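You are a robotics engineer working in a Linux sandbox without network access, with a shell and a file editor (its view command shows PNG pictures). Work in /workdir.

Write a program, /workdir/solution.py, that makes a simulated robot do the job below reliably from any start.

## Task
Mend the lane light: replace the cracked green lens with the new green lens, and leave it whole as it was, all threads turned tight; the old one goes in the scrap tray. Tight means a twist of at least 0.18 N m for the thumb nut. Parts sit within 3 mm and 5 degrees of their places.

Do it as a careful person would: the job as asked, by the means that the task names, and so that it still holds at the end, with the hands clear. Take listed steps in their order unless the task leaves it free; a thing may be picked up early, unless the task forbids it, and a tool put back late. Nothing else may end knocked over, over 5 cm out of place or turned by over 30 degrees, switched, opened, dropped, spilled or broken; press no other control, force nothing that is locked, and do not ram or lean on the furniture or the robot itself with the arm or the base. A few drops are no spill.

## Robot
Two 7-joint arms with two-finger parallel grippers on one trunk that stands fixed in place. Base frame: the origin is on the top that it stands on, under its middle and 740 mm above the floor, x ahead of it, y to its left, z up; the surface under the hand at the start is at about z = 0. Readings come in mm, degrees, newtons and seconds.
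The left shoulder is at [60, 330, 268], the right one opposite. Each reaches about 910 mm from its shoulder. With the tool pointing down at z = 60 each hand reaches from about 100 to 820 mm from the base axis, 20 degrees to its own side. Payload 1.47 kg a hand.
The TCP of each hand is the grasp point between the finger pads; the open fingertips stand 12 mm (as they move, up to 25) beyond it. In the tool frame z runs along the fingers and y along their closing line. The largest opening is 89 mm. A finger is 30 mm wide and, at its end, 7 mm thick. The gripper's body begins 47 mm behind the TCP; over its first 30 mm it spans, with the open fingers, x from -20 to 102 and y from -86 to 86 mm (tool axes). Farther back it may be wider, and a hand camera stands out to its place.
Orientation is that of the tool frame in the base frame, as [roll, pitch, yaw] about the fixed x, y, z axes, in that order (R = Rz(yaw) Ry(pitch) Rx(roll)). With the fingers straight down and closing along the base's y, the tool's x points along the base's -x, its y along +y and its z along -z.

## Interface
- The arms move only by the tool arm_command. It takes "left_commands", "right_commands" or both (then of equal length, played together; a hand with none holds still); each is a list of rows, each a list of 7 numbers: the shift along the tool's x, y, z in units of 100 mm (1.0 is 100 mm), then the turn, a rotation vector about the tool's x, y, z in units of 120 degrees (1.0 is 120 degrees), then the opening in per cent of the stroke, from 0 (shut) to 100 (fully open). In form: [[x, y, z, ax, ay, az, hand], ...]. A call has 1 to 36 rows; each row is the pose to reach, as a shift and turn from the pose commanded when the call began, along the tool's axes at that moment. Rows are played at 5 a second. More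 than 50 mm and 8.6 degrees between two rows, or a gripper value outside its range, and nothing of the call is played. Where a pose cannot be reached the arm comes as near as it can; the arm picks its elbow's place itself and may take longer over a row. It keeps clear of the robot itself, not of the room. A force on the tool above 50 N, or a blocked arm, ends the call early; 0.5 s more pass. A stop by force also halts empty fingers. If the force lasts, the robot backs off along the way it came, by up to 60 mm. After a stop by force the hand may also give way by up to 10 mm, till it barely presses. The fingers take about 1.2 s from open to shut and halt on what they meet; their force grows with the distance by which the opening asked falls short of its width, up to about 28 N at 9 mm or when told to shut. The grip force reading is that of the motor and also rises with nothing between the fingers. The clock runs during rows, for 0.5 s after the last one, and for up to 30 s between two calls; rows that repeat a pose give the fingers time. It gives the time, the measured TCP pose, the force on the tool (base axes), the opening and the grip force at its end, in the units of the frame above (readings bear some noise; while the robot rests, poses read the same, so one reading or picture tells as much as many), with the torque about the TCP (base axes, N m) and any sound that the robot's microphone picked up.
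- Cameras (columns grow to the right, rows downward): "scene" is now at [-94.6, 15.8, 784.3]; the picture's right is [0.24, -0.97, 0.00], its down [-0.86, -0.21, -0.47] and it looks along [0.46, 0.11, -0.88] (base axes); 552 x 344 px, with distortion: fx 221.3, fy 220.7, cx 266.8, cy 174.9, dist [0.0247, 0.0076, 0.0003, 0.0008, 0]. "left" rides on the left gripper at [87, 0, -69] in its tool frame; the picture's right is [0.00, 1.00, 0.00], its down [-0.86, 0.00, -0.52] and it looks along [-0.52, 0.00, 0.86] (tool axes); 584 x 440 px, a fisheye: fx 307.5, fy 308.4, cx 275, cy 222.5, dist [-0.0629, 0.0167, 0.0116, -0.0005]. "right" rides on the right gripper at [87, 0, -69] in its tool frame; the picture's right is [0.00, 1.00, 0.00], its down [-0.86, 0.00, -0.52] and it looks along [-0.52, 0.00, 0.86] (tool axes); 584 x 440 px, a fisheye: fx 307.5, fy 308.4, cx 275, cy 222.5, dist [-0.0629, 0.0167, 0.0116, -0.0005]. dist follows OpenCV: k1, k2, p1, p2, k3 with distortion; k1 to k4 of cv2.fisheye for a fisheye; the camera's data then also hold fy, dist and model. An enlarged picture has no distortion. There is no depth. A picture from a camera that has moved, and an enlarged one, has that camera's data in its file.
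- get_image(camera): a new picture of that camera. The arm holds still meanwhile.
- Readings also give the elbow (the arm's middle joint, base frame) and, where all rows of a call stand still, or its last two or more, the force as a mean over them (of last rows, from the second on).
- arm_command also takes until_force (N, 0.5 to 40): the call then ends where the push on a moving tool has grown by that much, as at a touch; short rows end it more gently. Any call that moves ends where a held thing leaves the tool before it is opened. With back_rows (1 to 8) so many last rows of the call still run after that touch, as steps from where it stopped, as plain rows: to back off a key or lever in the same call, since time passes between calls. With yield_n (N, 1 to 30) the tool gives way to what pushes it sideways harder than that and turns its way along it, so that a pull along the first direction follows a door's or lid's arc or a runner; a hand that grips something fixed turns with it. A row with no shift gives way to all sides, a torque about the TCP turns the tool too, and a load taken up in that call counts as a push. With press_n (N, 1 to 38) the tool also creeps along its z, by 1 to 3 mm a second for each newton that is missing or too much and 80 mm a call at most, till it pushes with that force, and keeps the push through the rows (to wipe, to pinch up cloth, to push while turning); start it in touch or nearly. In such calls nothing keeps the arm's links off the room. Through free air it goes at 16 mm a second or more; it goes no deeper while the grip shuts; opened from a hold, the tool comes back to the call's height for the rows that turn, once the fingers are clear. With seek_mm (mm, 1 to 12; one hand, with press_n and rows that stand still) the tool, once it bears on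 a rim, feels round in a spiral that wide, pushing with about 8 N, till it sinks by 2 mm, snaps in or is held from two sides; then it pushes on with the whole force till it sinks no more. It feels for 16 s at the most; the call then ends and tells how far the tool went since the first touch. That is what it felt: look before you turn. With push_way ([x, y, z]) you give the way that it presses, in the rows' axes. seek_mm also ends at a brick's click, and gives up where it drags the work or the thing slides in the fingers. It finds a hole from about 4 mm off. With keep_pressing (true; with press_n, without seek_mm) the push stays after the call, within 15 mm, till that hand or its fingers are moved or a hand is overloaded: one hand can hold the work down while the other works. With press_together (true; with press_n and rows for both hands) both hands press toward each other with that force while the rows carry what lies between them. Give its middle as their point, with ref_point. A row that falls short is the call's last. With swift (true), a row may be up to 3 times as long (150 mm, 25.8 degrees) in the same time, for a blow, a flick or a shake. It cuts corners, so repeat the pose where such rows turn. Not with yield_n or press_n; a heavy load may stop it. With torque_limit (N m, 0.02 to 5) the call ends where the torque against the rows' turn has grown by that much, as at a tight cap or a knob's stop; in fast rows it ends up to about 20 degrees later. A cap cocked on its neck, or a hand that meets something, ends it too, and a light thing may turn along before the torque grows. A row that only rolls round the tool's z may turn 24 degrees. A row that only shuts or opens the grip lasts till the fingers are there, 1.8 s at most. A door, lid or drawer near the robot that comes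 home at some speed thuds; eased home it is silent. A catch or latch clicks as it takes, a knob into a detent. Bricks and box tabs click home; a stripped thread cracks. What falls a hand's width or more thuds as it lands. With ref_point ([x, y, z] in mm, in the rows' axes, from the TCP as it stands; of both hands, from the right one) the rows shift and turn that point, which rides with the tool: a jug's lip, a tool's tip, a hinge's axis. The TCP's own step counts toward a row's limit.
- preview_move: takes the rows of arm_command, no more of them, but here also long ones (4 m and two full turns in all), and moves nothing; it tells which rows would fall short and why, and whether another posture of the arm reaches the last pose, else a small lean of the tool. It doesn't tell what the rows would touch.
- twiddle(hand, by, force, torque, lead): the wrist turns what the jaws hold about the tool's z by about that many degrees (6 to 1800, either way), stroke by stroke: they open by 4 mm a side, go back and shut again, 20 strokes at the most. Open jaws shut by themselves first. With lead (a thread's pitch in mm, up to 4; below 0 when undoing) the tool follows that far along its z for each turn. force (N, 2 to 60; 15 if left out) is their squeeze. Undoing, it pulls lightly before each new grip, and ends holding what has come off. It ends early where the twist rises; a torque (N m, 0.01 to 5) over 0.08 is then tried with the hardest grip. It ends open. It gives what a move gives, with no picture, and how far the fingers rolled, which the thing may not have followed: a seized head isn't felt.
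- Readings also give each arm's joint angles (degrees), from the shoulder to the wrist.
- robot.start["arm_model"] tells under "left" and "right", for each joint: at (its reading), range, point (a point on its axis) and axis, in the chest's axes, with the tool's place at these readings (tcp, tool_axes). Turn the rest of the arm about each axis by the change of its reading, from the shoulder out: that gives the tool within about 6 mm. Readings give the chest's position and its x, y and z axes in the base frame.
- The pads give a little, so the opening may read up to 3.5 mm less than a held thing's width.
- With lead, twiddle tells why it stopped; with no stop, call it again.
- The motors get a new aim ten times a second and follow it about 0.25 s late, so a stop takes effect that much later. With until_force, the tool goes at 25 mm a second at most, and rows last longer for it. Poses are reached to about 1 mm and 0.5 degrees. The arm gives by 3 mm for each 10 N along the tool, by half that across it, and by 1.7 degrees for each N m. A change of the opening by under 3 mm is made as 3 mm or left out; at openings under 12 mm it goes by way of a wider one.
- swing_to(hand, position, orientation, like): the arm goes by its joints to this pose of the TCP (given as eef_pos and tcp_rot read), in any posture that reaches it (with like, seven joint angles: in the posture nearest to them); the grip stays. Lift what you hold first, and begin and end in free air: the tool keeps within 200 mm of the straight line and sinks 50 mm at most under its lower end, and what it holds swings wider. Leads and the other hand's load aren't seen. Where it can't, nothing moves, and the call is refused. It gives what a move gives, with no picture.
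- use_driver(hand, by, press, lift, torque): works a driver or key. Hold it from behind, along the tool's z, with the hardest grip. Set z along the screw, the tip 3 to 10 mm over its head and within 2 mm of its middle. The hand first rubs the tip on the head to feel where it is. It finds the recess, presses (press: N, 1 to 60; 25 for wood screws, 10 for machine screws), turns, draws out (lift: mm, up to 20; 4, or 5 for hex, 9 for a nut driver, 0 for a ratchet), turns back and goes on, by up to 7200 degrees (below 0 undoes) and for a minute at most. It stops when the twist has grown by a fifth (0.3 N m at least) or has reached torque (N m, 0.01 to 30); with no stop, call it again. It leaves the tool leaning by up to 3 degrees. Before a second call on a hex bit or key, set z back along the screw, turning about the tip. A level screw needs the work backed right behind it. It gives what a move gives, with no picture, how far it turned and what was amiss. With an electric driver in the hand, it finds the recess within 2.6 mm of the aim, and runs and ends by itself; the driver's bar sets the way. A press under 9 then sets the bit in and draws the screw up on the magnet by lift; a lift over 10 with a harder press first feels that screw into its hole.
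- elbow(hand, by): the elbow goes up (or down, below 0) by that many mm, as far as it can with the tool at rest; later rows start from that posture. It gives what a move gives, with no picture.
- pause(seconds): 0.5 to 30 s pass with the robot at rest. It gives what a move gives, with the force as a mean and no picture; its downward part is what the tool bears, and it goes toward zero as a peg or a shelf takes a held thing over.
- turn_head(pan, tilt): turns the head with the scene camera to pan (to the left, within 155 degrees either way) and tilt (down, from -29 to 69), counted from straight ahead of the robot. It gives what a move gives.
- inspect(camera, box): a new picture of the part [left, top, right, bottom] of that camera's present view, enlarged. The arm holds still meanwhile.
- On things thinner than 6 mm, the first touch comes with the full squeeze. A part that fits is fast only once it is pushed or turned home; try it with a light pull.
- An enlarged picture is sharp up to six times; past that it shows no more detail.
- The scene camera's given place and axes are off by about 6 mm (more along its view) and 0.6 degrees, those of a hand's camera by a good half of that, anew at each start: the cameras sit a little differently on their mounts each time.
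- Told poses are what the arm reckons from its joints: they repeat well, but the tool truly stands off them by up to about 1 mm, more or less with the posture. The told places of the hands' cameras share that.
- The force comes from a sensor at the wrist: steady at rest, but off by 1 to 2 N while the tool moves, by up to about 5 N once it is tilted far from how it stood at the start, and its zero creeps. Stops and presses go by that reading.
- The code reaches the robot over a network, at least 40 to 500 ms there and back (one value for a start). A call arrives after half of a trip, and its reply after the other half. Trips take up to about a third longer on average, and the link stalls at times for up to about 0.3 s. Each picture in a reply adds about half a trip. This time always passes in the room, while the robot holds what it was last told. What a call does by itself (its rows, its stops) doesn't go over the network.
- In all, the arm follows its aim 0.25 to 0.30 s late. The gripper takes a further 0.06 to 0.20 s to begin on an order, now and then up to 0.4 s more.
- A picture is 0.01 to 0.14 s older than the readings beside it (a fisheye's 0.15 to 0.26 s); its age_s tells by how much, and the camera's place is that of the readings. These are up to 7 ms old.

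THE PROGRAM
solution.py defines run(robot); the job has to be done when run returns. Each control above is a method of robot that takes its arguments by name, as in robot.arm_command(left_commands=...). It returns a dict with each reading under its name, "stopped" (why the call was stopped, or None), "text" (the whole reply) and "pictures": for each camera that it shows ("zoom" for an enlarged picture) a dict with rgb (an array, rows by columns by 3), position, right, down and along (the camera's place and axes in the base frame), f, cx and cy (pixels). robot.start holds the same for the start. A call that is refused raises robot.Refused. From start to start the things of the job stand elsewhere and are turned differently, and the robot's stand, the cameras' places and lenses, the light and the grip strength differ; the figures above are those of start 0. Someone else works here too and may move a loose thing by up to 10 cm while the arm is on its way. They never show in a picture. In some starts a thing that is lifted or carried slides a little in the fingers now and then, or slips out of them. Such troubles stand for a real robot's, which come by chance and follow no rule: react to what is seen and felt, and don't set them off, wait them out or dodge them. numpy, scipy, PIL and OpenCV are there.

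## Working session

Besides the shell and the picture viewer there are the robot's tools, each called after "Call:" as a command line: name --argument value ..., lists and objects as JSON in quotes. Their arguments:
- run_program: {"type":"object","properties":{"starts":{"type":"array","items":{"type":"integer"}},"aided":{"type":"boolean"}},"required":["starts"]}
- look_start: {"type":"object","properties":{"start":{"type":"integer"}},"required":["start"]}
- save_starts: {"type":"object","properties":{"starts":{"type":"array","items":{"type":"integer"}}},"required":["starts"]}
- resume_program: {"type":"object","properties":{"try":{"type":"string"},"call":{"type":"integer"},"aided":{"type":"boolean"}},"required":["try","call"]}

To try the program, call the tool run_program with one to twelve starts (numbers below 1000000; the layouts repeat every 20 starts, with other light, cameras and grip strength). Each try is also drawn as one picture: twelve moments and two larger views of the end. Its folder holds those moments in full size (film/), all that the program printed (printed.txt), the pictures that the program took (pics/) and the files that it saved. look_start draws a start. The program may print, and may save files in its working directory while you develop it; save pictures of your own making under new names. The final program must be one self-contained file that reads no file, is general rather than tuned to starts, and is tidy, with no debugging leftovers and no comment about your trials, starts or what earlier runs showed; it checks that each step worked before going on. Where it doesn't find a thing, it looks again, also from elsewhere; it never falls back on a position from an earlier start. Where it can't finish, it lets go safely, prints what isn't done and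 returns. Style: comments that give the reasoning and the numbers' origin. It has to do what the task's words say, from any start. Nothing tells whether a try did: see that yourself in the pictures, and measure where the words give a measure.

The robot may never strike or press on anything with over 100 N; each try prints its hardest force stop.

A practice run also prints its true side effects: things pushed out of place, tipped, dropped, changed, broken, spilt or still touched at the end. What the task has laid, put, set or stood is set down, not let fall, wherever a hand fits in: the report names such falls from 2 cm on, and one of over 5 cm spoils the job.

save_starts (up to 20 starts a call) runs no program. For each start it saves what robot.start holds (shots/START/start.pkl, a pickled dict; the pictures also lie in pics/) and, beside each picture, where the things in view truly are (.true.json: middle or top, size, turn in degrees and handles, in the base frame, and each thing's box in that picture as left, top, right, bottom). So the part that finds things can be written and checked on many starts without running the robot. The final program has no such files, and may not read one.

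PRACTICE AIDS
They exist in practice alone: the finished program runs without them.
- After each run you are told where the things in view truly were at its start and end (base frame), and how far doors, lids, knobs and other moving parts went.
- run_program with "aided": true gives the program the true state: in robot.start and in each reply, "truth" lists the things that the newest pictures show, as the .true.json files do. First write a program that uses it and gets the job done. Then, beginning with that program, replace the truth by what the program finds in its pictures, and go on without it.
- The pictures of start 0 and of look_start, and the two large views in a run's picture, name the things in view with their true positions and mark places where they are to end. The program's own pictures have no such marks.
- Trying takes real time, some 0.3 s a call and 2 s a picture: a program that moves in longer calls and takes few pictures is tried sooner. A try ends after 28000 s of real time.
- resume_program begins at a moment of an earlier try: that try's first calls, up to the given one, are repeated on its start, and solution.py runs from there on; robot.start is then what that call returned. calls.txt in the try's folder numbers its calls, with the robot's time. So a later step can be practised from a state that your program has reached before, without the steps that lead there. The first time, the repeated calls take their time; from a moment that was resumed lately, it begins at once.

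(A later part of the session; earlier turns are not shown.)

View /workdir/runs/024_start101/film.png

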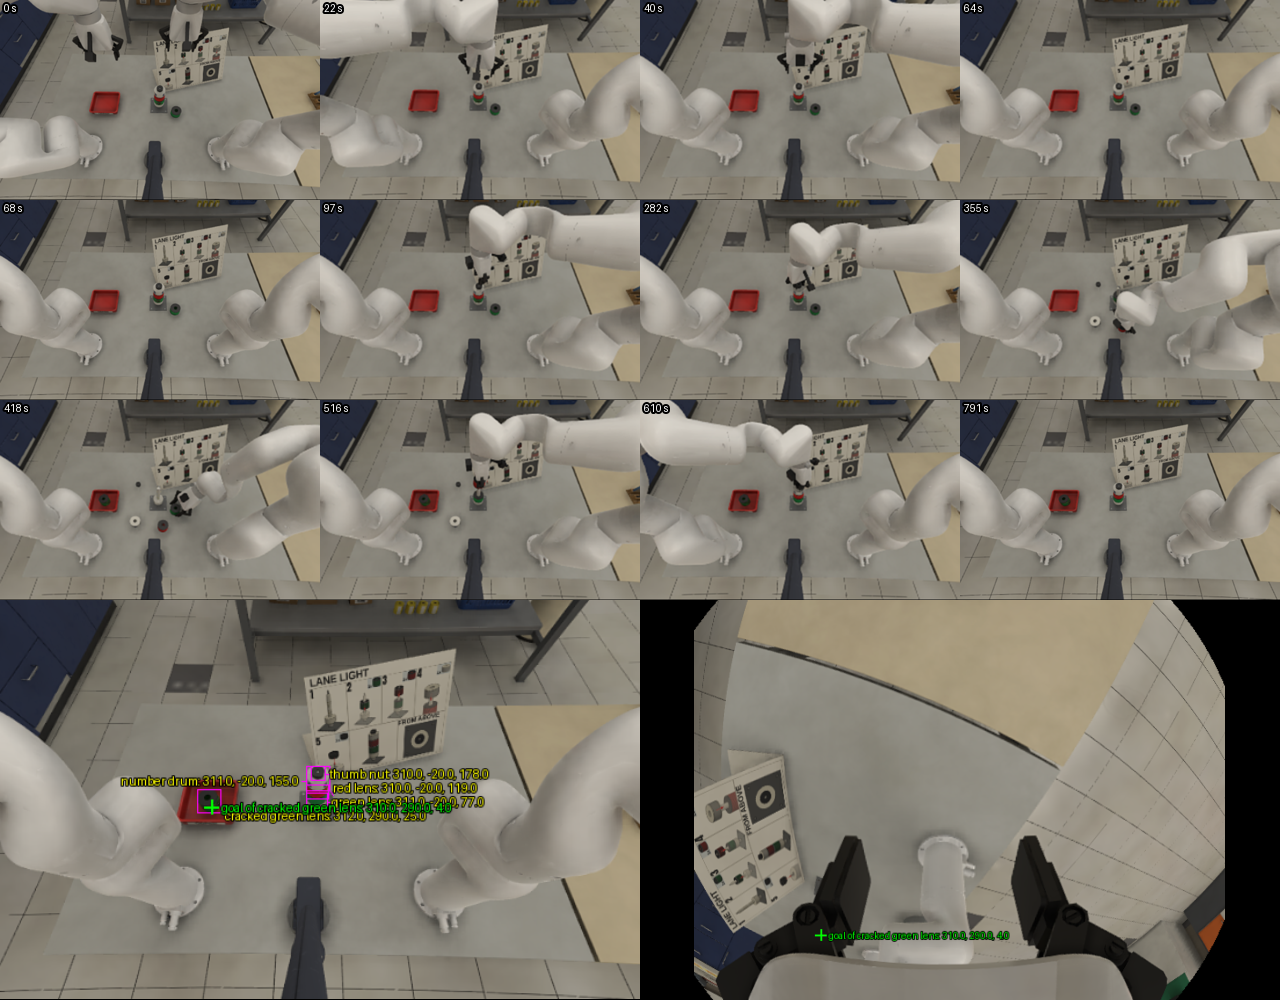

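Call:
run_program --starts '[112,113,114,115,116,117,118,119,1240,5321,77704,900017]'

```text
start 112: the program ran to its end; ended at 839 s after 249 calls; force stops 0; side effects: none; picture: runs/025_start112/film.png
truly, at the start (base frame, mm): green lens middle [356.0, -155.0, 21.0], turned 28.0 degrees; red lens middle [310.0, -20.0, 119.0], turned -90.0 degrees; number drum middle [310.0, -20.0, 155.0], turned -90.0 degrees; thumb nut middle [310.0, -20.0, 178.0], turned -90.0 degrees; cracked green lens middle [310.0, -20.0, 77.0], turned -90.0 degrees; scrap tray top [310.0, 290.0, 4.0], turned -90.0 degrees; leaflet middle [567.0, -217.0, 133.0], turned -95.0 degrees; scrap tray middle [310.0, 290.0, 18.0], turned -90.0 degrees
truly, at the end (base frame, mm): green lens middle [311.0, -20.0, 77.0], turned 67.0 degrees; red lens middle [311.0, -20.0, 119.0], turned -92.0 degrees; number drum middle [311.0, -20.0, 155.0], turned -90.0 degrees; thumb nut middle [310.0, -20.0, 178.0], turned -91.0 degrees; cracked green lens middle [311.0, 292.0, 25.0], turned -96.0 degrees; scrap tray top [310.0, 290.0, 4.0], turned -90.0 degrees
The new lens: it slipped out of the fingers.
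The new lens: it slipped out of the fingers.
Done: the new lens is in, the nut is tight and the cracked lens is in the tray.

start 113: the program ran to its end; ended at 817 s after 211 calls; force stops 0; side effects: none; picture: runs/025_start113/film.png
truly, at the start (base frame, mm): green lens middle [351.0, -316.0, 21.0], turned 21.0 degrees; red lens middle [310.0, -120.0, 119.0], turned -90.0 degrees; number drum middle [310.0, -120.0, 155.0], turned -90.0 degrees; thumb nut middle [310.0, -120.0, 178.0], turned -90.0 degrees; cracked green lens middle [310.0, -120.0, 77.0], turned -90.0 degrees; scrap tray top [310.0, 190.0, 4.0], turned -90.0 degrees; scrap tray middle [310.0, 190.0, 18.0], turned -90.0 degrees
truly, at the end (base frame, mm): green lens middle [311.0, -120.0, 77.0], turned 111.0 degrees; red lens middle [310.0, -119.0, 119.0], turned -91.0 degrees; number drum middle [311.0, -120.0, 155.0], turned -90.0 degrees; thumb nut middle [310.0, -120.0, 178.0], turned -92.0 degrees; cracked green lens middle [307.0, 190.0, 25.0], turned -110.0 degrees; scrap tray top [310.0, 190.0, 4.0], turned -90.0 degrees
Done: the new lens is in, the nut is tight and the cracked lens is in the tray.

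start 114: the program ran to its end; ended at 756 s after 207 calls; force stops 0; side effects: none; picture: runs/025_start114/film.png
truly, at the start (base frame, mm): green lens middle [185.0, -138.0, 21.0], turned -174.0 degrees; red lens middle [310.0, -170.0, 119.0], turned -90.0 degrees; number drum middle [310.0, -170.0, 155.0], turned -90.0 degrees; thumb nut middle [310.0, -170.0, 178.0], turned -90.0 degrees; cracked green lens middle [310.0, -170.0, 77.0], turned -90.0 degrees; scrap tray top [310.0, 140.0, 4.0], turned -90.0 degrees; scrap tray middle [310.0, 140.0, 18.0], turned -90.0 degrees
truly, at the end (base frame, mm): green lens middle [310.0, -170.0, 77.0], turned 96.0 degrees; red lens middle [311.0, -170.0, 119.0], turned -80.0 degrees; number drum middle [310.0, -170.0, 155.0], turned -89.0 degrees; thumb nut middle [310.0, -170.0, 178.0], turned -95.0 degrees; cracked green lens middle [307.0, 141.0, 25.0], turned 60.0 degrees; scrap tray top [310.0, 140.0, 4.0], turned -90.0 degrees
Done: the new lens is in, the nut is tight and the cracked lens is in the tray.

start 115: the program ran to its end; ended at 764 s after 219 calls; force stops 0; side effects: none; picture: runs/025_start115/film.png
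truly, at the start (base frame, mm): green lens middle [254.0, -355.0, 21.0], turned -97.0 degrees; red lens middle [210.0, -70.0, 119.0], turned -90.0 degrees; number drum middle [210.0, -70.0, 155.0], turned -90.0 degrees; thumb nut middle [210.0, -70.0, 178.0], turned -90.0 degrees; cracked green lens middle [210.0, -70.0, 77.0], turned -90.0 degrees; scrap tray top [210.0, 240.0, 4.0], turned -90.0 degrees; leaflet middle [484.0, -210.0, 133.0], turned -87.0 degrees; scrap tray middle [210.0, 240.0, 18.0], turned -90.0 degrees
truly, at the end (base frame, mm): green lens middle [210.0, -70.0, 77.0], turned -27.0 degrees; red lens middle [210.0, -70.0, 119.0], turned -90.0 degrees; number drum middle [210.0, -71.0, 155.0], turned -90.0 degrees; thumb nut middle [210.0, -70.0, 178.0], turned -106.0 degrees; cracked green lens middle [210.0, 241.0, 25.0], turned -79.0 degrees; scrap tray top [210.0, 240.0, 4.0], turned -90.0 degrees
Done: the new lens is in, the nut is tight and the cracked lens is in the tray.

start 116: the program ran to its end; ended at 772 s after 219 calls; force stops 0; side effects: none; picture: runs/025_start116/film.png
truly, at the start (base frame, mm): green lens middle [446.0, -158.0, 21.0], turned 135.0 degrees; red lens middle [310.0, -170.0, 119.0], turned -90.0 degrees; number drum middle [310.0, -170.0, 155.0], turned -90.0 degrees; thumb nut middle [310.0, -170.0, 178.0], turned -90.0 degrees; cracked green lens middle [310.0, -170.0, 77.0], turned -90.0 degrees; scrap tray top [310.0, 140.0, 4.0], turned -90.0 degrees; leaflet middle [594.0, -431.0, 133.0], turned -93.0 degrees
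truly, at the end (base frame, mm): green lens middle [311.0, -170.0, 77.0], turned -135.0 degrees; red lens middle [311.0, -170.0, 119.0], turned -59.0 degrees; number drum middle [311.0, -170.0, 155.0], turned -90.0 degrees; thumb nut middle [310.0, -170.0, 178.0], turned 88.0 degrees; cracked green lens middle [310.0, 143.0, 25.0], turned 4.0 degrees; scrap tray top [310.0, 140.0, 4.0], turned -90.0 degrees
The red lens: it slipped out of the fingers.
Done: the new lens is in, the nut is tight and the cracked lens is in the tray.

start 117: the program ran to its end; ended at 730 s after 216 calls; force stops 0; side effects: none; picture: runs/025_start117/film.png
truly, at the start (base frame, mm): green lens middle [212.0, -125.0, 21.0], turned 73.0 degrees; red lens middle [260.0, -20.0, 119.0], turned -90.0 degrees; number drum middle [260.0, -20.0, 155.0], turned -90.0 degrees; thumb nut middle [260.0, -20.0, 178.0], turned -90.0 degrees; cracked green lens middle [260.0, -20.0, 77.0], turned -90.0 degrees; scrap tray top [260.0, 290.0, 4.0], turned -90.0 degrees; leaflet middle [474.0, -151.0, 133.0], turned -89.0 degrees
truly, at the end (base frame, mm): green lens middle [260.0, -20.0, 77.0], turned 173.0 degrees; red lens middle [260.0, -21.0, 119.0], turned -180.0 degrees; number drum middle [260.0, -21.0, 155.0], turned -90.0 degrees; thumb nut middle [260.0, -20.0, 178.0], turned -116.0 degrees; cracked green lens middle [260.0, 290.0, 25.0], turned -40.0 degrees; scrap tray top [260.0, 290.0, 4.0], turned -90.0 degrees
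Done: the new lens is in, the nut is tight and the cracked lens is in the tray.

start 118: the program ran to its end; ended at 886 s after 292 calls; force stops 0; side effects: none; picture: runs/025_start118/film.png
truly, at the start (base frame, mm): green lens middle [310.0, -107.0, 21.0], turned 122.0 degrees; red lens middle [310.0, 30.0, 119.0], turned -90.0 degrees; number drum middle [310.0, 30.0, 155.0], turned -90.0 degrees; thumb nut middle [310.0, 30.0, 178.0], turned -90.0 degrees; cracked green lens middle [310.0, 30.0, 77.0], turned -90.0 degrees; scrap tray top [310.0, 340.0, 4.0], turned -90.0 degrees; scrap tray middle [310.0, 340.0, 18.0], turned -90.0 degrees; leaflet middle [598.0, -180.0, 133.0], turned -88.0 degrees
truly, at the end (base frame, mm): green lens middle [310.0, 31.0, 77.0], turned 142.0 degrees; red lens middle [310.0, 30.0, 119.0], turned -154.0 degrees; number drum middle [310.0, 30.0, 155.0], turned -91.0 degrees; thumb nut middle [310.0, 30.0, 178.0], turned -77.0 degrees; cracked green lens middle [311.0, 340.0, 25.0], turned -102.0 degrees; scrap tray top [310.0, 340.0, 4.0], turned -90.0 degrees
The red lens: it slipped out of the fingers.
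The red lens: it slipped out of the fingers.
The number drum: it is not between the fingers.
Done: the new lens is in, the nut is tight and the cracked lens is in the tray.

start 119: the program ran to its end; ended at 829 s after 259 calls; force stops 0; side effects: none; picture: runs/025_start119/film.png
truly, at the start (base frame, mm): green lens middle [265.0, -361.0, 21.0], turned -176.0 degrees; red lens middle [260.0, -120.0, 119.0], turned -90.0 degrees; number drum middle [260.0, -120.0, 155.0], turned -90.0 degrees; thumb nut middle [260.0, -120.0, 178.0], turned -90.0 degrees; cracked green lens middle [260.0, -120.0, 77.0], turned -90.0 degrees; scrap tray top [260.0, 190.0, 4.0], turned -90.0 degrees; leaflet middle [542.0, -215.0, 133.0], turned -90.0 degrees; scrap tray middle [260.0, 190.0, 18.0], turned -90.0 degrees
truly, at the end (base frame, mm): green lens middle [260.0, -120.0, 77.0], turned -117.0 degrees; red lens middle [259.0, -120.0, 119.0], turned -97.0 degrees; number drum middle [261.0, -120.0, 155.0], turned -90.0 degrees; thumb nut middle [260.0, -120.0, 178.0], turned 92.0 degrees; cracked green lens middle [260.0, 192.0, 25.0], turned -104.0 degrees; scrap tray top [260.0, 195.0, 4.0], turned -88.0 degrees
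The red lens: it slipped out of the fingers.
The number drum: it slipped out of the fingers.
Done: the new lens is in, the nut is tight and the cracked lens is in the tray.

start 1240: the program ran to its end; ended at 733 s after 212 calls; force stops 0; side effects: none; picture: runs/025_start1240/film.png
truly, at the start (base frame, mm): green lens middle [241.0, -101.0, 21.0], turned -176.0 degrees; red lens middle [310.0, 30.0, 119.0], turned -90.0 degrees; number drum middle [310.0, 30.0, 155.0], turned -90.0 degrees; thumb nut middle [310.0, 30.0, 178.0], turned -90.0 degrees; cracked green lens middle [310.0, 30.0, 77.0], turned -90.0 degrees; scrap tray top [310.0, 340.0, 4.0], turned -90.0 degrees; scrap tray middle [310.0, 340.0, 18.0], turned -90.0 degrees; leaflet middle [513.0, -147.0, 133.0], turned -103.0 degrees
truly, at the end (base frame, mm): green lens middle [311.0, 30.0, 77.0], turned -35.0 degrees; red lens middle [310.0, 29.0, 119.0], turned -90.0 degrees; number drum middle [310.0, 29.0, 155.0], turned -90.0 degrees; thumb nut middle [310.0, 30.0, 178.0], turned 97.0 degrees; cracked green lens middle [306.0, 341.0, 25.0], turned -20.0 degrees; scrap tray top [310.0, 340.0, 4.0], turned -90.0 degrees
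Done: the new lens is in, the nut is tight and the cracked lens is in the tray.

start 5321: the program ran to its end; ended at 724 s after 211 calls; force stops 0; side effects: none; picture: runs/025_start5321/film.png
truly, at the start (base frame, mm): green lens middle [260.0, -115.0, 21.0], turned -134.0 degrees; red lens middle [310.0, -20.0, 119.0], turned -90.0 degrees; number drum middle [310.0, -20.0, 155.0], turned -90.0 degrees; thumb nut middle [310.0, -20.0, 178.0], turned -90.0 degrees; cracked green lens middle [310.0, -20.0, 77.0], turned -90.0 degrees; scrap tray top [310.0, 290.0, 4.0], turned -90.0 degrees; leaflet middle [544.0, -201.0, 133.0], turned -74.0 degrees
truly, at the end (base frame, mm): green lens middle [310.0, -19.0, 77.0], turned 20.0 degrees; red lens middle [311.0, -20.0, 119.0], turned -90.0 degrees; number drum middle [310.0, -19.0, 155.0], turned -89.0 degrees; thumb nut middle [310.0, -20.0, 178.0], turned -83.0 degrees; cracked green lens middle [309.0, 292.0, 25.0], turned -135.0 degrees; scrap tray top [310.0, 290.0, 4.0], turned -90.0 degrees
Done: the new lens is in, the nut is tight and the cracked lens is in the tray.

start 77704: the program ran to its end; ended at 809 s after 216 calls; force stops 0; side effects: none; picture: runs/025_start77704/film.png
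truly, at the start (base frame, mm): green lens middle [412.0, 245.0, 21.0], turned 125.0 degrees; red lens middle [325.0, 127.0, 119.0], turned 45.0 degrees; number drum middle [325.0, 127.0, 155.0], turned 45.0 degrees; thumb nut middle [325.0, 127.0, 178.0], turned 45.0 degrees; cracked green lens middle [325.0, 127.0, 77.0], turned 45.0 degrees; scrap tray top [106.0, -92.0, 4.0], turned 45.0 degrees; leaflet middle [319.0, 503.0, 133.0], turned 45.0 degrees
truly, at the end (base frame, mm): green lens middle [326.0, 127.0, 77.0], turned 115.0 degrees; red lens middle [325.0, 127.0, 119.0], turned 45.0 degrees; number drum middle [326.0, 127.0, 155.0], turned 45.0 degrees; thumb nut middle [325.0, 127.0, 178.0], turned -164.0 degrees; cracked green lens middle [102.0, -90.0, 25.0], turned 75.0 degrees; scrap tray top [106.0, -92.0, 4.0], turned 45.0 degrees; leaflet middle [319.0, 503.0, 133.0], turned 45.0 degrees
Done: the new lens is in, the nut is tight and the cracked lens is in the tray.

start 900017: the program ran to its end; ended at 745 s after 229 calls; force stops 0; side effects: none; picture: runs/025_start900017/film.png
truly, at the start (base frame, mm): green lens middle [212.0, -125.0, 21.0], turned 73.0 degrees; red lens middle [260.0, -20.0, 119.0], turned -90.0 degrees; number drum middle [260.0, -20.0, 155.0], turned -90.0 degrees; thumb nut middle [260.0, -20.0, 178.0], turned -90.0 degrees; cracked green lens middle [260.0, -20.0, 77.0], turned -90.0 degrees; scrap tray top [260.0, 290.0, 4.0], turned -90.0 degrees; leaflet middle [474.0, -151.0, 133.0], turned -89.0 degrees
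truly, at the end (base frame, mm): green lens middle [261.0, -20.0, 77.0], turned 179.0 degrees; red lens middle [260.0, -21.0, 119.0], turned 130.0 degrees; number drum middle [260.0, -21.0, 155.0], turned -91.0 degrees; thumb nut middle [260.0, -20.0, 178.0], turned -82.0 degrees; cracked green lens middle [260.0, 290.0, 25.0], turned -44.0 degrees; scrap tray top [260.0, 290.0, 4.0], turned -90.0 degrees
The red lens: it slipped out of the fingers.
Done: the new lens is in, the nut is tight and the cracked lens is in the tray.
```

```bash
cd /workdir && cmp solution.py runs/025_start119/solution.py && cmp solution.py runs/024_start100/solution.py && echo same; grep -n -E "note\(|open\(|truth|pickle" solution.py; cat runs/02[45]*/printed.txt | sed 's/^The [a-z ]*: //' | sort | uniq -c; grep -l slipped runs/02[45]*/printed.txt | wc -l; ls runs/025_start119/pics | tr '\n' ' ' | sed 's/[^ ]*json //g'; python - <<'EOF'
import cv2,glob,numpy as np
ims=[]
for d in sorted(glob.glob('runs/02[45]*')):
    f=cv2.imread(d+'/film.png'); im=f[400:600,990:1250].copy()
    cv2.putText(im,d.split('start')[1],(3,192),0,0.5,(0,255,255),1); ims.append(im)
cv2.imwrite('dev/v.png',np.vstack([np.hstack(ims[i:i+6]) for i in range(0,24,6)]))
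EOF
```

```text
same
     24 Done: the new lens is in, the nut is tight and the cracked lens is in the tray.
      5 it is not between the fingers.
      9 it slipped out of the fingers.
6
000_left.png 000_right.png 000_scene.png 006_scene.png 011_left.png 015_left.png 018_left.png 022_left.png 025_left.png 033_right.png 037_right.png 041_right.png 044_right.png 048_right.png 053_scene.png 055_scene.png 057_scene.png 062_left.png 070_right.png 073_right.png 078_left.png 110_right.png 131_right.png 134_right.png 163_left.png 168_left.png 177_right.png 186_right.png 197_right.png 205_right.png 216_right.png 227_right.png 231_scene.png 235_left.png 239_left.png 248_left.png 259_left.png 269_right.png 
```

View /workdir/dev/v.png

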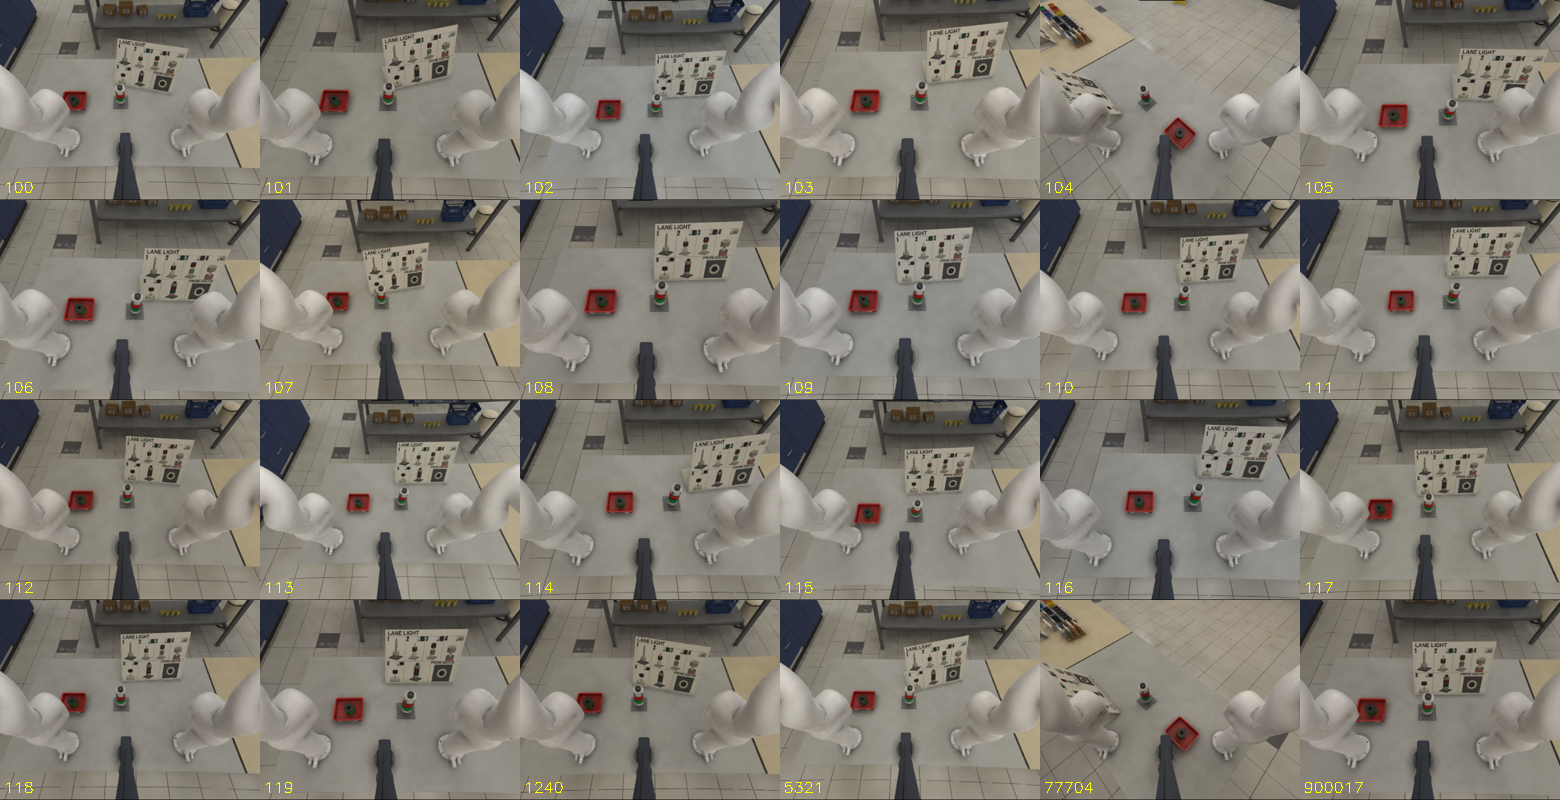

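```bash
cd /workdir && python - <<'EOF'
import cv2,numpy as np
cv2.imwrite('dev/v.png',np.hstack([cv2.imread(f'runs/025_start119/pics/{n}.png') for n in ('110_right','259_left')]))
EOF
```

```text
(no output)
```

View /workdir/dev/v.png

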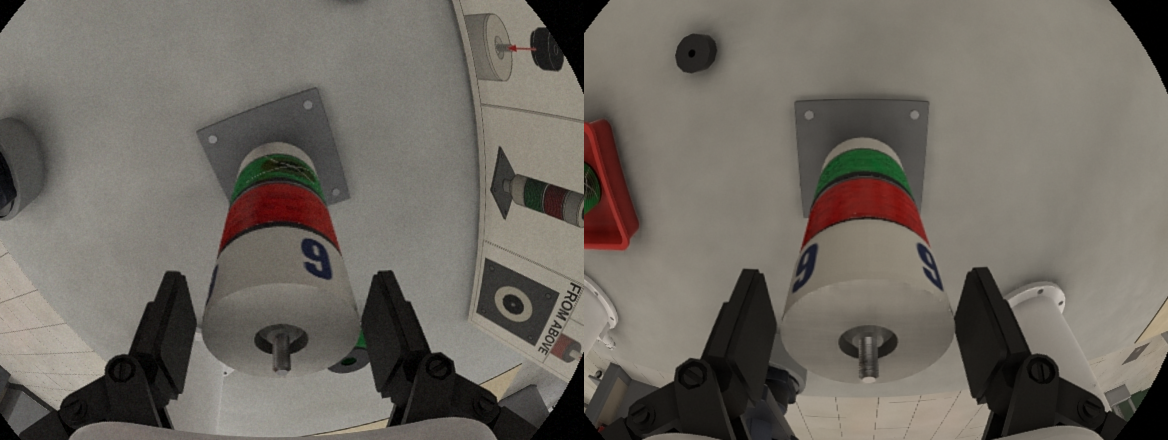

